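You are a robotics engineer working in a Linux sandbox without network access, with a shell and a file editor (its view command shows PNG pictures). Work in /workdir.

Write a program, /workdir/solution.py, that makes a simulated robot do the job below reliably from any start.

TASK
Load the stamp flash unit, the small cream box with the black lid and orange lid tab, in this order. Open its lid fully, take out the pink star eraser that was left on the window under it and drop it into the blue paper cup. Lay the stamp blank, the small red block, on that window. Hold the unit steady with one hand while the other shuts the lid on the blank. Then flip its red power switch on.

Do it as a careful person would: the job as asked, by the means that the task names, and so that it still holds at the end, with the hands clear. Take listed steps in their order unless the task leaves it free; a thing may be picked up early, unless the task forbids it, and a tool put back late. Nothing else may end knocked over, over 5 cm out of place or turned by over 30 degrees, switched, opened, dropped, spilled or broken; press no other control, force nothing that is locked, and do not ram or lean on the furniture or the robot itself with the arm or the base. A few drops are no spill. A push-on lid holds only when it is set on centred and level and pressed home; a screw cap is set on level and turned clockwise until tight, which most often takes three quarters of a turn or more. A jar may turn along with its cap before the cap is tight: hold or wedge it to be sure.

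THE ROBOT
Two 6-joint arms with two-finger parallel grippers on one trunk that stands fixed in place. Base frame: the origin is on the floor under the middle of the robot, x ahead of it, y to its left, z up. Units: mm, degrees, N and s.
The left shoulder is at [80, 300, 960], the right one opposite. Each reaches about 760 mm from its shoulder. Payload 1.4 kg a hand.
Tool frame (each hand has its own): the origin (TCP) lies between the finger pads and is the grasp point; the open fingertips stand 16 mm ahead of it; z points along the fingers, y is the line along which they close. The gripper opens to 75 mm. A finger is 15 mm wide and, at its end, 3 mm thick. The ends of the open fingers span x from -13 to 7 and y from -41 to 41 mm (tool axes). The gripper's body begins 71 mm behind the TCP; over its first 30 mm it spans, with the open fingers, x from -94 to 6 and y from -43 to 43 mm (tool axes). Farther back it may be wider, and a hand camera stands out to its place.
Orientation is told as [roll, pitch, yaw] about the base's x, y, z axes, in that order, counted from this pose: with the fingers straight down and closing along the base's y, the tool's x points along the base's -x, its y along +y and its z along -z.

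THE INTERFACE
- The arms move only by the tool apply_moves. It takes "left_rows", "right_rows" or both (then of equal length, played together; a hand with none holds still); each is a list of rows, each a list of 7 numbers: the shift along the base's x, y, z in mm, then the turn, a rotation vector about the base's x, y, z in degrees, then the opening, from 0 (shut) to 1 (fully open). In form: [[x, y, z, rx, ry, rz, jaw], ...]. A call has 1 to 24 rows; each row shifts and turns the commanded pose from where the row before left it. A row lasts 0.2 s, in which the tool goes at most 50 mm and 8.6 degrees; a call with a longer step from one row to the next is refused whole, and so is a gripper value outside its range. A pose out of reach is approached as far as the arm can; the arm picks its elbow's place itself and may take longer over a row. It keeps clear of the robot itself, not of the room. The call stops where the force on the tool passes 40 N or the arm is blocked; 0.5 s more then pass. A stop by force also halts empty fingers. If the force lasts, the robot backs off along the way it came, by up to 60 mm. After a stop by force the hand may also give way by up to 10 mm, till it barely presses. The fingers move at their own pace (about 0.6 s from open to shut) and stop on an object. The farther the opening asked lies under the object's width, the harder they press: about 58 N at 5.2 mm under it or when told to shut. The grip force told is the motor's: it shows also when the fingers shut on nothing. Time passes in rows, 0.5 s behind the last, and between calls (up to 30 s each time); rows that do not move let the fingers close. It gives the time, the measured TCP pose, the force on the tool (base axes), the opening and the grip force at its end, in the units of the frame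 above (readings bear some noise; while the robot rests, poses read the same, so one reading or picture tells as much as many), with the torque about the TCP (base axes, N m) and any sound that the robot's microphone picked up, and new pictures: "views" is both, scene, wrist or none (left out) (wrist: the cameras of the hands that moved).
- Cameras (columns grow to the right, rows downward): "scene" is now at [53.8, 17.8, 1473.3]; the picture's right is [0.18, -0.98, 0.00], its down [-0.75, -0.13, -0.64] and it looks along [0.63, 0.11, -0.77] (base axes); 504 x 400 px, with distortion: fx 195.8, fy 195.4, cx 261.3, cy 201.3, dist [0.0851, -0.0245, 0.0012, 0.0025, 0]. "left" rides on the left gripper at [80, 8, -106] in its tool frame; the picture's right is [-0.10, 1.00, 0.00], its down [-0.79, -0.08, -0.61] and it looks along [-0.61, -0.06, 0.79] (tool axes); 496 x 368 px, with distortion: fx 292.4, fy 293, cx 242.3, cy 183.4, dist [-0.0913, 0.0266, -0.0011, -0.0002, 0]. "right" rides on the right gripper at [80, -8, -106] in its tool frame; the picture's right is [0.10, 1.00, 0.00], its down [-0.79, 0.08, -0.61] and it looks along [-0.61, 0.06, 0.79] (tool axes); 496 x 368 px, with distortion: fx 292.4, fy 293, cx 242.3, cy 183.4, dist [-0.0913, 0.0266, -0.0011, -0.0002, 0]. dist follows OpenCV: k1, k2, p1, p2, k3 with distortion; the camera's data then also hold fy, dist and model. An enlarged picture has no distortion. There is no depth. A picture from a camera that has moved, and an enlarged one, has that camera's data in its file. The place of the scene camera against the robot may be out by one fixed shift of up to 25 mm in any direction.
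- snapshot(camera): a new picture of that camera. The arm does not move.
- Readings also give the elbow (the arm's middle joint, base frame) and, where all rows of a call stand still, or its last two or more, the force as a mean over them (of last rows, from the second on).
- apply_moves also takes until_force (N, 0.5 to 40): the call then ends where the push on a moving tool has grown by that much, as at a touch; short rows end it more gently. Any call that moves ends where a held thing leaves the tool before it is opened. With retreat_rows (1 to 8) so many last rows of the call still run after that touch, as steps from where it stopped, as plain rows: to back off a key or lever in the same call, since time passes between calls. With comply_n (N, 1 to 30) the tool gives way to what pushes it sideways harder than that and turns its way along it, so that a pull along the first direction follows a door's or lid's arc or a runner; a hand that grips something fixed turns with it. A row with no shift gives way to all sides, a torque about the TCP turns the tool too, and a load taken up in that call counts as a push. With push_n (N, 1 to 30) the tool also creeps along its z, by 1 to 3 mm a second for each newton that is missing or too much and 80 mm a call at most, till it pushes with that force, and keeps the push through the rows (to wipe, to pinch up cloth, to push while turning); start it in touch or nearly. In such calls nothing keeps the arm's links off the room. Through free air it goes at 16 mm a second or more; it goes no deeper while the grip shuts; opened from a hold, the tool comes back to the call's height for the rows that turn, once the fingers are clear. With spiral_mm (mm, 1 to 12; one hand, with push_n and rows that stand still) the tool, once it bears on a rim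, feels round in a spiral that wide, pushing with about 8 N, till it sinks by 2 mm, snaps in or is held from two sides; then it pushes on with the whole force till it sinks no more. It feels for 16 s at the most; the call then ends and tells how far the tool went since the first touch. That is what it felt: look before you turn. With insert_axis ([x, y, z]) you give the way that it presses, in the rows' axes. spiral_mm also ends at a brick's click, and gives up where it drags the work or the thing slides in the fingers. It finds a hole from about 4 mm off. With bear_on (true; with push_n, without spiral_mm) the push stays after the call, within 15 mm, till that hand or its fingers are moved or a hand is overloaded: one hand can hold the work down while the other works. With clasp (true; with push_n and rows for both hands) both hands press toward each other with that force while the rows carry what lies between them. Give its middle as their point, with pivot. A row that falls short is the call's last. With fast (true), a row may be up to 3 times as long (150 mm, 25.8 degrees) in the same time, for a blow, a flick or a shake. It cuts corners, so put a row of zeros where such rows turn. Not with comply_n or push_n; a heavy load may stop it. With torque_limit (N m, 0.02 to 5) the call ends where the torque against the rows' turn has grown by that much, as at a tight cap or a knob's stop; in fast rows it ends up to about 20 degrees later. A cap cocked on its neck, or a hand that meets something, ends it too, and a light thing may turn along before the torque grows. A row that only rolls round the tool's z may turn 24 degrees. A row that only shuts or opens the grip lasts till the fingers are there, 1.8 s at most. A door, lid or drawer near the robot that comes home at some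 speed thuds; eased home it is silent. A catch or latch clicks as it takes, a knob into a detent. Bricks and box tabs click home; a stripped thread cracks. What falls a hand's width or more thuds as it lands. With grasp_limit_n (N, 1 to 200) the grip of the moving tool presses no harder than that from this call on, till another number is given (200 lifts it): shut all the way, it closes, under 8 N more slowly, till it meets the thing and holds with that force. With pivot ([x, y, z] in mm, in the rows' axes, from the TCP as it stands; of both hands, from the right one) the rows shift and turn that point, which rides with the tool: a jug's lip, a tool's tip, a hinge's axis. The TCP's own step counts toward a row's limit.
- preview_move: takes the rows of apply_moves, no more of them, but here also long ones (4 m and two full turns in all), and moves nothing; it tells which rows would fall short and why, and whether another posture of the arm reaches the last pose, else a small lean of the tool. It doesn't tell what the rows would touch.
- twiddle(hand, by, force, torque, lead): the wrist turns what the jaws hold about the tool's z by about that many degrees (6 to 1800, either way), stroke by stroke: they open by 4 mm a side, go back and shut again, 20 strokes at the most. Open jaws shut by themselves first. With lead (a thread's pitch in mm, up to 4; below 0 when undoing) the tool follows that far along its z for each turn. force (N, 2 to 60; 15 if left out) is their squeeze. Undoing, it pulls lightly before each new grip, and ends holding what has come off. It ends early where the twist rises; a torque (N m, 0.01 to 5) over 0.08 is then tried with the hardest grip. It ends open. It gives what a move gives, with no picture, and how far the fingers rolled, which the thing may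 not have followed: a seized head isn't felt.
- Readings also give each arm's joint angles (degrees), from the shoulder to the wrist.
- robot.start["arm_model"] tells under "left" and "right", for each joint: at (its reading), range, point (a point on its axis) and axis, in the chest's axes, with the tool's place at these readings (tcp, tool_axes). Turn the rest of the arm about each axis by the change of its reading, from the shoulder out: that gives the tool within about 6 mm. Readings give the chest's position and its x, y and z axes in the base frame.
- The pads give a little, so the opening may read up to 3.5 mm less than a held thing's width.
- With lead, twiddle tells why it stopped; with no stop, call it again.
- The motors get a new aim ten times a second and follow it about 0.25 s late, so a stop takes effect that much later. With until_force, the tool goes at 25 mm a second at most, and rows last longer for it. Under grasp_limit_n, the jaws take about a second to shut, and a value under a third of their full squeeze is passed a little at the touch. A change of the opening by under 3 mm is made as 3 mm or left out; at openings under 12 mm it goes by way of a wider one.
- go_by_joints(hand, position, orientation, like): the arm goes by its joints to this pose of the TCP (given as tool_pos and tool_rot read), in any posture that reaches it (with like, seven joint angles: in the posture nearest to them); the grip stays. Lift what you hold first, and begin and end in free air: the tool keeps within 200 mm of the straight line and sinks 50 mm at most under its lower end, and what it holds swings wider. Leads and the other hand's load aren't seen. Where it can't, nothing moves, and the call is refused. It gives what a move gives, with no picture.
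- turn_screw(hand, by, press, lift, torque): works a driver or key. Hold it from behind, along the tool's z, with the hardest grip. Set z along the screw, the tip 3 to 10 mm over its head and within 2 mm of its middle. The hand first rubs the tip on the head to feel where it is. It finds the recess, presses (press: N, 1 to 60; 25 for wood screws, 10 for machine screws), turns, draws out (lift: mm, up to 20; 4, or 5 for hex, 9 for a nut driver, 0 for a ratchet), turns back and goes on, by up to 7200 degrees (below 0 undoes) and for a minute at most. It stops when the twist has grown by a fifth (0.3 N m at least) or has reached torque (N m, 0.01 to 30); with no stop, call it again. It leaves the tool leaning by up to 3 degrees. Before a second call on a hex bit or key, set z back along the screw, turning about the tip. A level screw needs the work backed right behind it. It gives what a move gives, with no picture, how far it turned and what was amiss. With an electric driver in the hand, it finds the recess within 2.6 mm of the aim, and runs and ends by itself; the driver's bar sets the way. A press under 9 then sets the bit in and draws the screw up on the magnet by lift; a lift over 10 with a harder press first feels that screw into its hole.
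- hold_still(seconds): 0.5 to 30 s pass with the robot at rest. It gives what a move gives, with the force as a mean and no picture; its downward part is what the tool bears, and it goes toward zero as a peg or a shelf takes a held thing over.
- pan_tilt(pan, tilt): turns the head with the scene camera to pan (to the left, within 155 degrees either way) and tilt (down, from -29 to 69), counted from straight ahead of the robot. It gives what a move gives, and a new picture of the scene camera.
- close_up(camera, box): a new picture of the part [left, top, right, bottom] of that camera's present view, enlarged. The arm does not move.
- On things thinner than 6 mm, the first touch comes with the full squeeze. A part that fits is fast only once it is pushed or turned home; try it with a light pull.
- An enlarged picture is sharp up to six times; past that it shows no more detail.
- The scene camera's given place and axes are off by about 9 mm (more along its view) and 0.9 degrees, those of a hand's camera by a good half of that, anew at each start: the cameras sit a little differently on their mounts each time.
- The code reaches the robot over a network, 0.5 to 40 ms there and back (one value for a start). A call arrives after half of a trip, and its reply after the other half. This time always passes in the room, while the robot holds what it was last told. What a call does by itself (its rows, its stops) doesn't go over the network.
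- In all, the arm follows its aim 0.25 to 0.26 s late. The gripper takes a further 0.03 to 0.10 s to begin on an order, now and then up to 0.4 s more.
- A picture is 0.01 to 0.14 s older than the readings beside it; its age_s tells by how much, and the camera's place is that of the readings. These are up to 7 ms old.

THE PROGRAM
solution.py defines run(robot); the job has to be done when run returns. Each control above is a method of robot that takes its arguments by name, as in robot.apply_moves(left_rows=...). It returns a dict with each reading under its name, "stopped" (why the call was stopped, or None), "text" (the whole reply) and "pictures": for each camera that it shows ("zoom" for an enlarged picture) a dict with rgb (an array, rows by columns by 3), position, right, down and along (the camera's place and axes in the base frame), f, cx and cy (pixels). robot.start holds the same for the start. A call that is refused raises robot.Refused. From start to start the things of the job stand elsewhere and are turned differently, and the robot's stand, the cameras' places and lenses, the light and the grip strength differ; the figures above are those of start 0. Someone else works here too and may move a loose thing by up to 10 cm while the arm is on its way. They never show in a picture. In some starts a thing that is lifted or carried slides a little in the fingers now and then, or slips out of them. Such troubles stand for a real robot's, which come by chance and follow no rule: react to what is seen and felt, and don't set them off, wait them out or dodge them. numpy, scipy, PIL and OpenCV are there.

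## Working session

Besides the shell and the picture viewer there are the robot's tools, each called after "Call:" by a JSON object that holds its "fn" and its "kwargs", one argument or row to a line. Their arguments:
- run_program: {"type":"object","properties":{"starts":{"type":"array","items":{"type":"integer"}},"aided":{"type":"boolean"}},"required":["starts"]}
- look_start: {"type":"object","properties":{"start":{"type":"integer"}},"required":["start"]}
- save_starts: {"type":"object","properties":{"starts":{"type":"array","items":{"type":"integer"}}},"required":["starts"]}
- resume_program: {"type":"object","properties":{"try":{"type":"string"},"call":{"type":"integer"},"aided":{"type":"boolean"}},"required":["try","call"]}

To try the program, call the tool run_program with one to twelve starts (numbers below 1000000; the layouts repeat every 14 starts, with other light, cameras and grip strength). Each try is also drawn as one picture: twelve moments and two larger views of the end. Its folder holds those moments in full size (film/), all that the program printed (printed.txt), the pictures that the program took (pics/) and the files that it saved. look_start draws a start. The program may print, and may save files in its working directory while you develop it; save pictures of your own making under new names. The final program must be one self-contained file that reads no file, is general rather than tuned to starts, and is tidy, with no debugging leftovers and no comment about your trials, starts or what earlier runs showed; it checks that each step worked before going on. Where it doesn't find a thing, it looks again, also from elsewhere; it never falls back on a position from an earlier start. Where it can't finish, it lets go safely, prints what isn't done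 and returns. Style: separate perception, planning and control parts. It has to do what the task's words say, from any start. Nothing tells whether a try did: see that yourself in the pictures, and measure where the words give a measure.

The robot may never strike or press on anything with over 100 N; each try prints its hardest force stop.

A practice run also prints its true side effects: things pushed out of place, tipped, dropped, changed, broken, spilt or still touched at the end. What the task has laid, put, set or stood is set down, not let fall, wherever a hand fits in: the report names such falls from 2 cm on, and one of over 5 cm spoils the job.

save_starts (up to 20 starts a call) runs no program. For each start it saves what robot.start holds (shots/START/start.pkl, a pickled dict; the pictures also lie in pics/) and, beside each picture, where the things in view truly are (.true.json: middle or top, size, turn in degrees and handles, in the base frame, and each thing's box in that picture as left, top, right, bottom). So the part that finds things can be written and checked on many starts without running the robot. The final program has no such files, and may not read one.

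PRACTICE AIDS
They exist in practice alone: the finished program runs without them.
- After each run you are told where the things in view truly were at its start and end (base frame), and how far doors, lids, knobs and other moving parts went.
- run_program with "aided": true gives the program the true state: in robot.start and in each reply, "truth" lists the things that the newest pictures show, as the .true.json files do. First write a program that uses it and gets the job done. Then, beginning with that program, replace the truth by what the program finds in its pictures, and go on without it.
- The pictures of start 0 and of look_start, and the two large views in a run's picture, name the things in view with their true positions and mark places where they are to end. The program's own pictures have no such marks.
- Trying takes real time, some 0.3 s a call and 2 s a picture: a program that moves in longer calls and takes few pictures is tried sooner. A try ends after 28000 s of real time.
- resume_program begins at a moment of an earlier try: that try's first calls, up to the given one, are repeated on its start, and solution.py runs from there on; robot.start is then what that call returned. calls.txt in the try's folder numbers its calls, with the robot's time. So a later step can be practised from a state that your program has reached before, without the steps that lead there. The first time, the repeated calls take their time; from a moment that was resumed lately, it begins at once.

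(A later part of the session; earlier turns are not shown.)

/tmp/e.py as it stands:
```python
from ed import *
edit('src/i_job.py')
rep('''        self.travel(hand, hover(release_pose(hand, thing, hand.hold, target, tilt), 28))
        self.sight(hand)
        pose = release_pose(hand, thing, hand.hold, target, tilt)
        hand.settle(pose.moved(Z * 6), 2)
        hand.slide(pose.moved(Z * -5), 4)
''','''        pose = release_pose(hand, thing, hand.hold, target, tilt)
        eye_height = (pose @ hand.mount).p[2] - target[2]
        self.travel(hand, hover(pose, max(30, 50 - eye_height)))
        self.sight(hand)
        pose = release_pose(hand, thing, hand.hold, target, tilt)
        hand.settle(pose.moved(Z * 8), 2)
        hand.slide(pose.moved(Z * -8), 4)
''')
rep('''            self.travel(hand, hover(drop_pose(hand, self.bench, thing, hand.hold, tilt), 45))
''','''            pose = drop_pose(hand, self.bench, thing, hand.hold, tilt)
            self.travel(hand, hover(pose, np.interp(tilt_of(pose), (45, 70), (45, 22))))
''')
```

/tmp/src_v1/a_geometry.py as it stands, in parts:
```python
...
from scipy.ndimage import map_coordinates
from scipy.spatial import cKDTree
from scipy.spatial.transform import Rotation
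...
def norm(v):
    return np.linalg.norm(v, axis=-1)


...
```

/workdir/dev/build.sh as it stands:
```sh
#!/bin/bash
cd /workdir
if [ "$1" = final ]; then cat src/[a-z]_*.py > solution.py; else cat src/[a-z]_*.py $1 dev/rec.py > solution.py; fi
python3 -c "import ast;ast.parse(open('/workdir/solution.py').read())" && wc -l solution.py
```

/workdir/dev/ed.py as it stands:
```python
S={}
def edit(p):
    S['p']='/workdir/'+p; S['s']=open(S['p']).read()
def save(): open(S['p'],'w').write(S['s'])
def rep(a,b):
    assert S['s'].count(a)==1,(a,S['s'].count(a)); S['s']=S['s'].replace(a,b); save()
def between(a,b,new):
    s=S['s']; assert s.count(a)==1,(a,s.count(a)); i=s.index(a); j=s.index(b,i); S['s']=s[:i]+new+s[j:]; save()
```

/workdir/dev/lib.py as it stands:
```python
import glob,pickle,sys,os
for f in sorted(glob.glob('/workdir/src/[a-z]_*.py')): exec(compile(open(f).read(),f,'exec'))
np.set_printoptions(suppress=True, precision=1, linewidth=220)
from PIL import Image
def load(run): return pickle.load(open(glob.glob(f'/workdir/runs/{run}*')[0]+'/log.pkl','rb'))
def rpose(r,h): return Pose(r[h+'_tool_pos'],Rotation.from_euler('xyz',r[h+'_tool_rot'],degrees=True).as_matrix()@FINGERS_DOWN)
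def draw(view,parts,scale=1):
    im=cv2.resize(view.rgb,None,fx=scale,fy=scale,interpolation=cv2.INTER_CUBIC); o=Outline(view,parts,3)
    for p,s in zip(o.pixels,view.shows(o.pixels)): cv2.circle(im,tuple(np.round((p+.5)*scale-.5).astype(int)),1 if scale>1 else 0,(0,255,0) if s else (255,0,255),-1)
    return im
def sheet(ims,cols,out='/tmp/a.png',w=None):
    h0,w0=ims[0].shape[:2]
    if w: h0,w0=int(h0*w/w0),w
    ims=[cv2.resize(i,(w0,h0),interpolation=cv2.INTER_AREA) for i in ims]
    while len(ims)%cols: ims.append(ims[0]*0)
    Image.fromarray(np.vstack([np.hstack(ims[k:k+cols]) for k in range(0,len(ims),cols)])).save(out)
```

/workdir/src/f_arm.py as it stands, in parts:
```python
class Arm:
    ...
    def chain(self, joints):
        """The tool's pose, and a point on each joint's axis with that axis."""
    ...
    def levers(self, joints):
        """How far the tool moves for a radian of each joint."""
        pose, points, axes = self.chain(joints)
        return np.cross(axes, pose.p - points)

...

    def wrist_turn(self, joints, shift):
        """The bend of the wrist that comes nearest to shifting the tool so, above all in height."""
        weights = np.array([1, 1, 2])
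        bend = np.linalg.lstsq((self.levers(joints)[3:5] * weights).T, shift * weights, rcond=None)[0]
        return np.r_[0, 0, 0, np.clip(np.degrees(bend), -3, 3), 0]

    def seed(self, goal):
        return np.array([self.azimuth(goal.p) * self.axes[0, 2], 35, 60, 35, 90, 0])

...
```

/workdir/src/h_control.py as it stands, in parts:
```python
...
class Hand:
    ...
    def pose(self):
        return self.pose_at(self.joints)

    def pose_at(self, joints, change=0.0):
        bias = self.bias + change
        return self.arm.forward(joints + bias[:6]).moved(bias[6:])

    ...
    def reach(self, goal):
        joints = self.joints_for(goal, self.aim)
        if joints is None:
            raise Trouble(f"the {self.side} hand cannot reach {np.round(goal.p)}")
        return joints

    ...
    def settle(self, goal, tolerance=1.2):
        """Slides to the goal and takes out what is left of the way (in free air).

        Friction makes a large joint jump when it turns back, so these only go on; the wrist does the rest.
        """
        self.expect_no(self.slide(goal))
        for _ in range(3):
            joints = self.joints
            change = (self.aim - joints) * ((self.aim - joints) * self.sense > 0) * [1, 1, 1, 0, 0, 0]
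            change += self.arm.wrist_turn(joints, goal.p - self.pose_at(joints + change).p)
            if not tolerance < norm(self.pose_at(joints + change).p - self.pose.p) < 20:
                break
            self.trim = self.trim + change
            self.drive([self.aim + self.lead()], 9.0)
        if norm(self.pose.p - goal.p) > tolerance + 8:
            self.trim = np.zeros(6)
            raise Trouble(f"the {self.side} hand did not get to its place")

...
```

```bash
cd /workdir/dev; PYTHONPATH=. python3 /tmp/e.py && ./build.sh; cd ../runs; grep -n "PRINT" 011_start*/notes.txt; grep -n -B14 -A10 PRINT 011_start6/notes.txt | sed 's/  */ /g' | cut -c1-200; echo; grep -n -B10 -A8 PRINT 011_start4/notes.txt | sed 's/  */ /g' | cut -c1-200
```

```text
1651 solution.py
011_start2/notes.txt:190:[192] PRINT Done: the eraser is in the cup, the blank lies under the shut lid, and the unit is on.
011_start4/notes.txt:96:[99] PRINT lay_blank: the blank is no longer where it was
011_start4/notes.txt:206:[203] PRINT Done: the eraser is in the cup, the blank lies under the shut lid, and the unit is on.
011_start5/notes.txt:189:[184] PRINT Done: the eraser is in the cup, the blank lies under the shut lid, and the unit is on.
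011_start6/notes.txt:58:[63] PRINT bin_eraser: the right hand did not get to its place
011_start6/notes.txt:206:[206] PRINT Done: the eraser is in the cup, the blank lies under the shut lid, and the unit is on.
011_start7/notes.txt:188:[188] PRINT Done: the eraser is in the cup, the blank lies under the shut lid, and the unit is on.
44-[49] == bin_eraser 0 t 74.40
45-[49] == open_lid 0 t 74.40
46-[50] fit_unit True [691.1 -94.8 879.4] -44.99 lid 99.59 -24.00 share 0.95 bod118/123 but18/18 dis28/28 lev9/10 lid80/87 pla21/23 tab29/32 win72/72
47-[52] thing cup True [ 532.2 -342.9 879.4] u [ 63. -287.8 0. ] -7 0
48-[54] thing eraser True [693.9 -93.2 959.4] u [ 0.8 3.1 80. ] 36 0
49-[54] grasp right tilt 60.00 w 34.00 rel 60
50-[54] == take 0 t 74.40
51-[54] grasp right tilt 60.00 w 34.00 rel 60
52-[55] travel right err [ 1.1 -1.6 -1.4]
53-[56] fix right OK [ -58.2 -133.6 166.5] d [14.7 13.8 -7.1] [-1.2 2.2 1.5] x [0. 0. 0. 0.] share 0.95 bod120/129 but19/19 dis36/36 lev4/5 lid40/48 pla25/26 tab0/0 win89/89
54-[56] grasp right tilt 55.00 w 34.00 rel 55
55-[57] travel right err [-2.8 0.2 -0.2]
56-[58] settle right [ -8.8 -15.4 156.5] err [ 0.4 1.5 -1.3] [ 0.1 -0.1 0.1] n 1
57-[59] fix right OK [ -8. -14.2 153.3] d [ 0.4 -0.3 -1.9] [-0.1 0. 0.3] x [-0.4 -0.4 0.4 0.3] share 0.94 bod48/56 era43/49 lid76/77 tab0/0 win51/51
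58:[63] PRINT bin_eraser: the right hand did not get to its place
59-[63] == bin_eraser 1 t 90.70
60-[63] == open_lid 1 t 90.70
61-[64] travel right err [ 3. 0.6 -0.8]
62-[65] gap right 75.00 75.10 0.00
63-[66] fit_unit True [691.1 -94.8 879.4] -44.99 lid 99.58 -24.00 share 0.95 bod118/123 but18/18 dis28/28 lev9/10 lid79/87 pla21/23 tab29/32 win72/72
64-[68] thing eraser True [693.9 -93.2 959.4] u [ 0.8 3.1 80. ] 36 0
65-[70] thing cup True [ 532.2 -342.9 879.4] u [ 63. -287.8 0. ] 4 0
66-[72] thing eraser True [693.9 -93.2 959.4] u [ 0.7 3.1 80. ] 36 0
67-[72] grasp right tilt 55.00 w 34.00 rel 55
68-[72] == take 1 t 96.00
--
192-[187] fix right OK [ -67.9 -149.6 73.8] d [-0.3 0.6 -0.9] [0.1 0.2 0.2] x [0.4 0. 0. 0. ] share 0.74 bod54/78 dis11/17 lev10/12 lid34/47 pla26/27 tab2/10 win28/33
193-[188] settle right [ -69. -128.3 66.6] err [ 1. -0.3 -1.5] [-0.2 0.4 -0.1] n 1
194-[189] fix right OK [ -66.2 -129.4 64.9] d [ 1.9 -0.8 -0.2] [-0.1 0. -0.2] x [-0. 0. 0. 0.] share 0.82 bod62/75 dis12/19 lev12/12 lid16/18 pla27/27 tab3/8 win26/34
195-[191] settle right [ -69. -102.3 56.1] err [0. 0.5 0. ] [ 0. 0. -0.2] n 2
196-[194] gap right 60.00 63.20 13.60
197-[196] ! {'stopped': 'stopped in row 1 (right hand): the held thing left the tool; the commanded pose is now the measured one', 'stopped in row 1 (right hand)': 'the held thing left the tool; the c
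198-[197] gap right 54.00 52.40 1.30
199-[199] ! {'heard': 'click'}
200-[199] gap right 48.00 46.60 0.20
201-[200] gap right 75.00 74.80 0.00
202-[203] travel right err [0.3 1. 0.1]
203-[204] gap right 75.00 74.80 0.20
204-[205] fit_unit True [691.3 -94.9 879.4] -45.10 lid 0.30 -23.59 share 0.86 bod97/100 but18/18 dis28/28 lev1/10 lid65/85 pla21/23 tab24/32 win27/29
205-[206] lever True 24.40 [np.float64(0.04), np.float64(0.67), np.float64(0.71)]
206:[206] PRINT Done: the eraser is in the cup, the blank lies under the shut lid, and the unit is on.

86-[92] fit_unit True [696. 53.8 879.7] -44.33 lid 99.56 -24.00 share 0.95 bod121/124 but18/18 dis28/28 lev10/10 lid71/86 pla22/23 tab30/32 win72/72
87-[94] thing blank True [569.3 233.9 879.7] u [-216.5 40.3 0. ] 108 0
88-[94] == take 0 t 134.40
89-[94] grasp left tilt 45.00 w 52.40 rel 70
90-[95] travel left err [-1.4 -1.1 -5.2]
91-[96] fix left OK [-150.1 -67. 174.3] d [ 1.8 -0.3 4.5] [-0.5 -0.6 0.3] x [0.4 0. 0. 0. ] share 0.86 bod99/108 but18/23 dis34/36 lev9/11 lid51/76 pla17/25 tab0/0 win90/90
92-[96] grasp left tilt 45.00 w 52.40 rel 70
93-[97] travel left err [ 1.5 -2.3 0.8]
94-[98] settle left [-225.2 23.5 80.9] err [-0.8 -0.6 -2.1] [-0. 0.3 0.2] n 1
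95-[99] fix left FAIL [-226. 22.9 78.8] d [0. 0. 0.] [0. 0. 0.] x [0. 0. 0. 0.] share 0.21 bla0/36 bla0/14 bod4/48 lid9/9 tab0/0 win19/48
96:[99] PRINT lay_blank: the blank is no longer where it was
97-[99] == lay_blank 1 t 144.20
98-[99] == open_lid 1 t 144.20
99-[100] travel left err [1.2 0.6 4.8]
100-[101] gap left 75.00 75.10 0.10
101-[102] fit_unit True [696. 53.8 879.7] -44.33 lid 99.56 -24.00 share 0.94 bod121/124 but18/18 dis28/28 lev10/10 lid69/86 pla23/23 tab30/32 win72/72
102-[104] thing blank True [516.7 239.3 879.7] u [-257.9 7.3 0. ] 108 0
103-[104] == take 1 t 148.50
104-[104] grasp left tilt 45.00 w 52.40 rel 70
--
196-[191] gap right 60.00 60.90 8.30
197-[193] ! {'stopped': 'stopped in row 1 (right hand): the held thing left the tool; the commanded pose is now the measured one', 'stopped in row 1 (right hand)': 'the held thing left the tool; the c
198-[194] gap right 54.00 53.40 2.10
199-[196] ! {'heard': 'click'}
200-[196] gap right 48.00 47.60 0.40
201-[197] gap right 75.00 74.50 0.20
202-[200] travel right err [1.1 0.2 1.9]
203-[201] gap right 75.00 74.50 0.00
204-[202] fit_unit True [696.2 53.8 879.7] -44.37 lid 0.29 -24.09 share 0.90 bod99/102 but18/18 dis28/28 lev0/10 lid75/85 pla22/23 tab26/32 win26/27
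205-[203] lever True 24.72 [np.float64(0.0), np.float64(0.58), np.float64(0.67)]
206:[203] PRINT Done: the eraser is in the cup, the blank lies under the shut lid, and the unit is on.
```

```bash
cd /workdir/runs; for r in 011_start*; do echo $r; grep -h "settle\|!" $r/notes.txt | sed 's/  */ /g; s/\[ /[/g' | awk '/settle/{split($0,a,"err "); printf "%s %s | ", $1, a[2]; next}{printf "%s | ", substr($0,1,70)}' ; echo; done | sed 's/\] \[[^]]*\] n/] n/g' | cut -c1-1500
```

```text
011_start2
[24] [2.7 1. -0.5] n 4 | [26] [2.7 0.4 -1.9] n 2 | [47] [-0.2 -1. -0.8] n 2 | [63] [0.9 1.3 2.4] n 4 | [67] [2. 6.7 -3.9] n 3 | [70] [3.1 5.7 -2.3] n 2 | [77] [0.2 0.1 -0.1] n 1 | [79] ! {'heard': 'thud'} | [96] [-1.4 0.3 -0.4] n 1 | [98] [-2.4 0.1 -0.3] n 1 | [102] [0.8 0.9 -1.1] n 3 | [111] [3.3 0.3 -2.2] n 3 | [126] [0.5 0. 0.8] n 3 | [127] [-1.4 -0.8 -1.9] n 1 | [136] [-0.2 2.1 -1.2] n 3 | [151] ! {'heard': 'thud'} | [157] [-2.5 -0.4 -1.4] n 1 | [174] [-0.7 1. 0.3] n 2 | [177] [0.2 0.8 -0.7] n 2 | [180] ! {'stopped': 'stopped in row 1 (right hand): the held thing lef | [182] ! {'stopped': 'stopped in row 1 (right hand): the held thing lef | [185] ! {'heard': 'click'} | 
011_start4
[24] [0.5 0.5 -1.1] n 4 | [25] [0.3 -0.2 0.7] n 1 | [45] [2.2 1. -1.3] n 1 | [58] [1.2 0.4 0.2] n 1 | [61] [-0.2 0.2 -1.9] n 2 | [64] [-0.5 0.3 0. ] n 2 | [78] [-0.1 -0. 1.3] n 4 | [98] [-0.8 -0.6 -2.1] n 1 | [108] [-1. 0.8 0.2] n 1 | [110] [-0.4 1.6 0.8] n 1 | [114] [0.8 2.6 -1.4] n 3 | [123] [3.2 1. -1.9] n 3 | [137] [1.6 -0.4 -0.2] n 2 | [138] [2.1 0.8 -0.5] n 1 | [146] [-0.2 3.3 -1. ] n 2 | [168] [1.2 -0.5 1.1] n 2 | [186] [-0.1 1.8 1.5] n 2 | [189] [0.7 -0.2 -0.2] n 2 | [193] ! {'stopped': 'stopped in row 1 (right hand): the held thing lef | [196] ! {'heard': 'click'} | 
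011_start5
[22] [-0. -0.1 0.5] n 2 | [23] [-0.7 -0.2 0.6] n 1 | [44] [0.1 0.3 -1.2] n 2 | [60] [1.3 1.3 -1.9] n 2 | [62] [0.8 1.1 -2.2] n 1 | [64] [0.8 1.2 -0.4] n 1 | [71] [0.3 -0.2 -0.2] n 1 | [90] [-0. 0.6 0.6] n 1 | [92] [-0.7 -0.3 0.3] n 1 | [96] [1.5 0.1 -1.1] n 3 | [106] [1.2 0.8 -1.2] n 3 | [122] [0.9 0.3 0.2] n 3 | [123] [0.9 -0.3 2.7] n 1 | [130] [0.3 -0.1 1.9] n 1 | [151] [-0.5 -1.2 -0.3] n 1 | [168] [-0.8 -0.2 -1.5] n 1 | [170] [-0.3 -0.2 0.1] n 1 | [172] ! {'stopped': 'stopped in row 1 (right hand): the held thing lef | [177] ! {'heard': 'click'} | 
011_start6
[22] [0.5 -0.2 0. ] n 2 | [23] [0.2 -0.9 0.7] n 1 | [45] [0. -0.8 2. ] n 3 | [58] [0.4 1.5 -1.3] n 1 | [79] [-1.9 -3.9 -1.8] n 4 | [82] [-0.5 -0.4 -1.1] n 2 | [87] [2.8 6.2 -2.8] n 4 | [94] [0.9 -0.6 0.2] n 1 | [114] [-1.6 7.1 -1.8] n 2 | [117] [-0.8 2.7 -3. ] n 2 | [121] [-1. 5.6 -2.8] n 3 | [128] [-0.7 0.3 -0.7] n 1 | [142] [0.3 -0.1 1. ] n 2 | [143] [-0.9 0.7 0.7] n 1 | [151] [-0.1 0.7 0.3] n 2 | [166] ! {'heard': 'thud'} | [172] [-0.1 -2.2 -1. ] n 1 | [188] [1. -0.3 -1.5] n 1 | [191] [0. 0.5 0. ] n 2 | [196] ! {'stopped': 'stopped in row 1 (right hand): the held thing lef | [199] ! {'heard': 'click'} | 
011_start7
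[21] [-1. 0.5 -0.3] n 1 | [22] [-0.6 0.9 1.6] n 1 | [43] [-0.5 0.2 0.6] n 2 | [56] [0.7 0.8 0.6] n 1 | [59] [2.3 3.9 -3. ] n 2 | [63] [2. 2.2 -0.5] n 3 | [70] [-1.1 0.3 0.9] n 1 | [89] [-0.6 -0.8 -1.1] n 1 | [92] [0.1 -0.7 -0.5] n 2 | [97] [5.6 1.4 -2.2] n 4 | [106] [0.9 0.7 1.3] n 2 | [120] [0.1 -0.1 -1. ] n 2 | [121] [-0.6 -0.3 0.4] n 1 | [129] [-0.8 -0.1 0.4] n 2 | [144] ! {'heard': 'thud'} | [151] [-0.6 -0.4 -2.4] n 2 | [167] [-0.4 1.3 1.1] n 1 | [169] [-0.3 0.1 -0.9] n 1 | [180] ! {'stopped': 'stopped in row 1 (right hand): the held thing lef | 
```

```bash
cd /workdir/dev; cat an4.py; python3 an4.py 011_start6 right 56 64; python3 an4.py 011_start6 right 74 88; echo; python3 an4.py 011_start2 right 58 71
```

```text
from lib import *
run,side,a,b=sys.argv[1],sys.argv[2],int(sys.argv[3]),int(sys.argv[4])
log=load(run); st=log[0][2]; arm=Arm(st,side)
J=lambda r:arm.inverse(rpose(r,side),np.array(r[side+'_joint angles'])[Arm.JOINTS])[0]
cmd=rpose(st,side); q=J(st); prev=J(st); np.set_printoptions(precision=2)
for i,(n,k,r) in enumerate(log):
    rows=k.get(side+'_rows')
    if not rows: continue
    for row in rows: cmd=cmd.moved(row[:3],row[3:6])
    q,miss=arm.inverse(cmd,q); m=J(r)
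    if a<=i<=b: print(i,len(rows),'dq',m-prev,'c-m',q-m,'xyz',np.round(cmd.p-arm.forward(m).p,1),'F',r[side+'_ft_force'],'STOP' if r['stopped'] else '')
    if r['stopped']: cmd=arm.forward(m); q=m
    prev=m
57 8 dq [  1.18   9.83  -1.63 -30.71   0.84   1.17] c-m [ 0.14  1.64 -2.18  0.77  0.24  0.42] xyz [ 3.7  2.5 -3.6] F [-6.8, -2.5, -3.6] 
58 4 dq [-0.06  1.36 -2.06  0.58  0.18  0.55] c-m [ 0.05  1.41 -2.19  1.61  0.32  0.45] xyz [ 1.3  0.4 -3.8] F [-8.6, -3.9, -3.8] 
60 8 dq [ 0.08  1.93  2.79 -4.53  0.09  0.27] c-m [ 0.13  0.69  0.64 -0.44  0.27  0.34] xyz [  0.2   1.  -10.9] F [-0.7, -0.4, 1.0] 
61 4 dq [ 0.04  0.39  1.66 -2.24  0.23  0.06] c-m [ 0.08  0.28  1.   -1.21  0.19  0.28] xyz [ 1.1  1.  -6.7] F [0.1, -0.2, 0.8] 
62 4 dq [ 0.01  0.14  1.38 -3.74  0.2   0.2 ] c-m [ 0.08  0.12 -0.05 -0.01  0.12  0.08] xyz [ 0.   0.6 -0.9] F [-6.8, -2.9, -1.6] 
63 4 dq [-0.06 -0.14 -0.48 -0.58  0.06  0.02] c-m [ 0.14  0.23  0.45 -0.98  0.12  0.07] xyz [ 1.4  1.8 -2.9] F [2.8, 1.4, 1.2] 
64 20 dq [-39.3  -70.37  58.5   25.29  -2.81  -2.7 ] c-m [-0.42 -0.46  0.11  0.69 -0.28 -0.04] xyz [-3.8 -0.1 -0.3] F [2.7, 1.2, 2.6] 
75 8 dq [ -0.12  21.25 -18.15 -23.53   0.12  -0.48] c-m [ 0.11  0.72 -0.54 -0.1   0.25 -0.29] xyz [ 2.1  1.  -3.4] F [-3.6, -1.6, -1.2] 
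76 5 dq [ 0.15 -0.57  2.66 -0.66  0.33 -0.04] c-m [ 0.04 -1.12 -0.31 -0.28 -0.04 -0.33] xyz [-0.3  0.1 15. ] F [8.4, 3.3, 2.2] 
77 5 dq [-0.08 -0.73 -0.85 -1.02  0.02 -0.15] c-m [ 0.12 -1.04  0.55 -0.56  0.13 -0.18] xyz [-1.3  0.4  8.7] F [4.2, 0.5, 0.8] 
78 4 dq [ 0.01 -0.34  0.71  0.02 -0.18 -0.08] c-m [ 0.11 -0.72  0.17  0.46  0.1  -0.1 ] xyz [-2.9 -0.1  4.8] F [5.8, 1.5, 2.0] 
79 4 dq [-0.01 -0.3   0.75  1.15 -0.05  0.04] c-m [ 0.12 -0.41 -0.59  0.42  0.11 -0.14] xyz [-1.   0.6  7.3] F [4.6, 1.5, 0.5] 
81 8 dq [ 0.18  1.52  3.43 -4.74  0.26  0.06] c-m [ 0.07  0.38  1.02 -1.14 -0.11 -0.14] xyz [ 1.1  1.4 -8.1] F [1.0, -0.2, 0.9] 
82 4 dq [-0.03  0.11  1.02 -2.24  0.   -0.03] c-m [ 0.09  0.6   0.38 -0.69  0.11 -0.11] xyz [ 1.4  1.2 -7.2] F [-0.2, -0.8, 0.8] 
84 6 dq [ 0.09  1.52  2.41 -4.52  0.36  0.17] c-m [ 0.14  1.16 -0.45  0.24  0.14  0.41] xyz [  0.6   1.8 -10. ] F [-1.4, -0.8, 1.5] 
85 4 dq [-0.08  0.79  0.12 -1.31 -0.18  0.04] c-m [ 0.22  1.11 -0.54 -0.17  0.29  0.37] xyz [ 1.7  2.6 -7.5] F [-4.5, -0.9, -0.5] 
86 4 dq [ 0.14  0.2   0.02 -1.12  0.23  0.11] c-m [ 0.08  0.92 -0.59  0.19 -0.06  0.26] xyz [ 1.   1.7 -6.3] F [-0.8, -1.1, 0.6] 
87 4 dq [-0.03 -0.04  0.09 -0.05 -0.03 -0.02] c-m [ 0.11  0.96 -0.68 -0.08  0.19  0.28] xyz [ 2.   1.7 -5.1] F [-7.4, -3.4, -1.3] 
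88 6 dq [ 0.    0.17  0.46 -1.14 -0.03  0.16] c-m [ 0.11  0.19  0.45 -0.38  0.22  0.12] xyz [-0.2  0.7 -4.3] F [1.3, 0.2, 0.4] 

59 8 dq [ -0.9   26.44 -29.79 -10.31   5.34   7.31] c-m [-0.34  1.19 -1.58  0.16  0.17  0.25] xyz [ 5.2 -1.9 -1.7] F [-6.7, -3.1, -2.4] 
60 5 dq [-0.31 -0.12  1.53 -1.32 -0.05  0.07] c-m [-0.16 -0.43 -0.83  0.3   0.34  0.33] xyz [ 1.  -2.2  9.3] F [7.6, 4.1, 3.0] 
61 4 dq [-0.    0.07 -1.48  0.59 -0.04 -0.  ] c-m [-0.16 -0.88  0.66 -0.32 -0.1   0.34] xyz [-0.8 -1.6  5.2] F [-3.2, -0.9, -2.2] 
62 4 dq [-0.11 -0.28  1.86 -0.54 -0.68 -0.04] c-m [-0.05 -1.07  0.24 -0.22  0.09  0.38] xyz [-0.8 -0.9  9.8] F [10.3, 5.3, 4.0] 
63 4 dq [ 0.   -0.09 -0.87 -0.07 -0.03  0.04] c-m [-0.05 -1.13  1.09 -1.01 -0.03  0.34] xyz [-0.2 -0.3  6.7] F [-2.3, -1.1, -2.0] 
65 8 dq [-0.05 -0.5   7.49 -7.56 -0.22  0.33] c-m [-0.07  0.55  0.63 -0.85  0.17  0.37] xyz [ 2.  -0.1 -7.7] F [-0.3, -0.5, 4.1] 
66 4 dq [ 0.03  0.17  1.06 -1.14  0.01  0.04] c-m [-0.09  1.02 -0.49  0.08  0.3   0.34] xyz [ 2.3 -0.8 -7.3] F [0.5, 0.6, 1.7] 
67 4 dq [ 0.04  1.15 -1.03 -0.6   0.25  0.07] c-m [-0.13  0.33  0.53 -0.66  0.4   0.27] xyz [ 1.9 -1.7 -5.3] F [-1.7, -0.8, 0.3] 
69 6 dq [ 0.23  1.39  2.09 -3.6   1.06  0.8 ] c-m [ 0.02  0.61  0.69 -0.78  0.31  0.42] xyz [ 0.9  0.1 -9.2] F [-1.4, -0.8, 2.0] 
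70 4 dq [ 0.05  0.08  0.13 -0.11  0.76  0.23] c-m [ 0.13  0.53  0.56 -0.39  0.47  0.19] xyz [-0.2  0.1 -8.4] F [0.1, 1.4, 2.2] 
71 7 dq [-0.02 -0.02  0.22 -0.29  0.14  0.16] c-m [ 0.15 -0.71  2.19 -1.66  0.33  0.03] xyz [-1.2  0.2 -3.6] F [0.7, -0.3, 1.1] 
```

```bash
cd /workdir/dev; cat > /tmp/e.py <<'EOF'
from ed import *
edit('src/f_arm.py')
between('    def wrist_turn(self','    def seed(self','''    def correction(self, joints, shift, sense):
        """A small change of the joints that shifts the tool about so, with no large joint turning against sense."""
        slopes = np.r_[np.radians(self.levers(joints).T), 0.7 * self.chain(joints)[2].T, 0.7 * np.eye(6)]
        back = np.where(np.arange(6) < 3, 1e-3, 2.0)
        bounds = -np.where(sense < 0, 2.0, back), np.where(sense > 0, 2.0, back)
        return lsq_linear(slopes, np.r_[shift, np.zeros(9)], bounds).x

''')
edit('src/a_geometry.py')
rep('from scipy.spatial import cKDTree','from scipy.optimize import lsq_linear\nfrom scipy.spatial import cKDTree')
edit('src/h_control.py')
between('            joints = self.joints\n            change = (self.aim','            self.trim = self.trim + change','''            joints, miss = self.joints, goal.p - self.pose.p
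            change = self.arm.correction(joints, miss, self.sense)
            if not tolerance < norm(miss) < 22 or norm(self.pose_at(joints + change).p - goal.p) > norm(miss) - 0.7:
                break
''')
EOF
PYTHONPATH=. python3 /tmp/e.py && ./build.sh
```

```text
1652 solution.py
```

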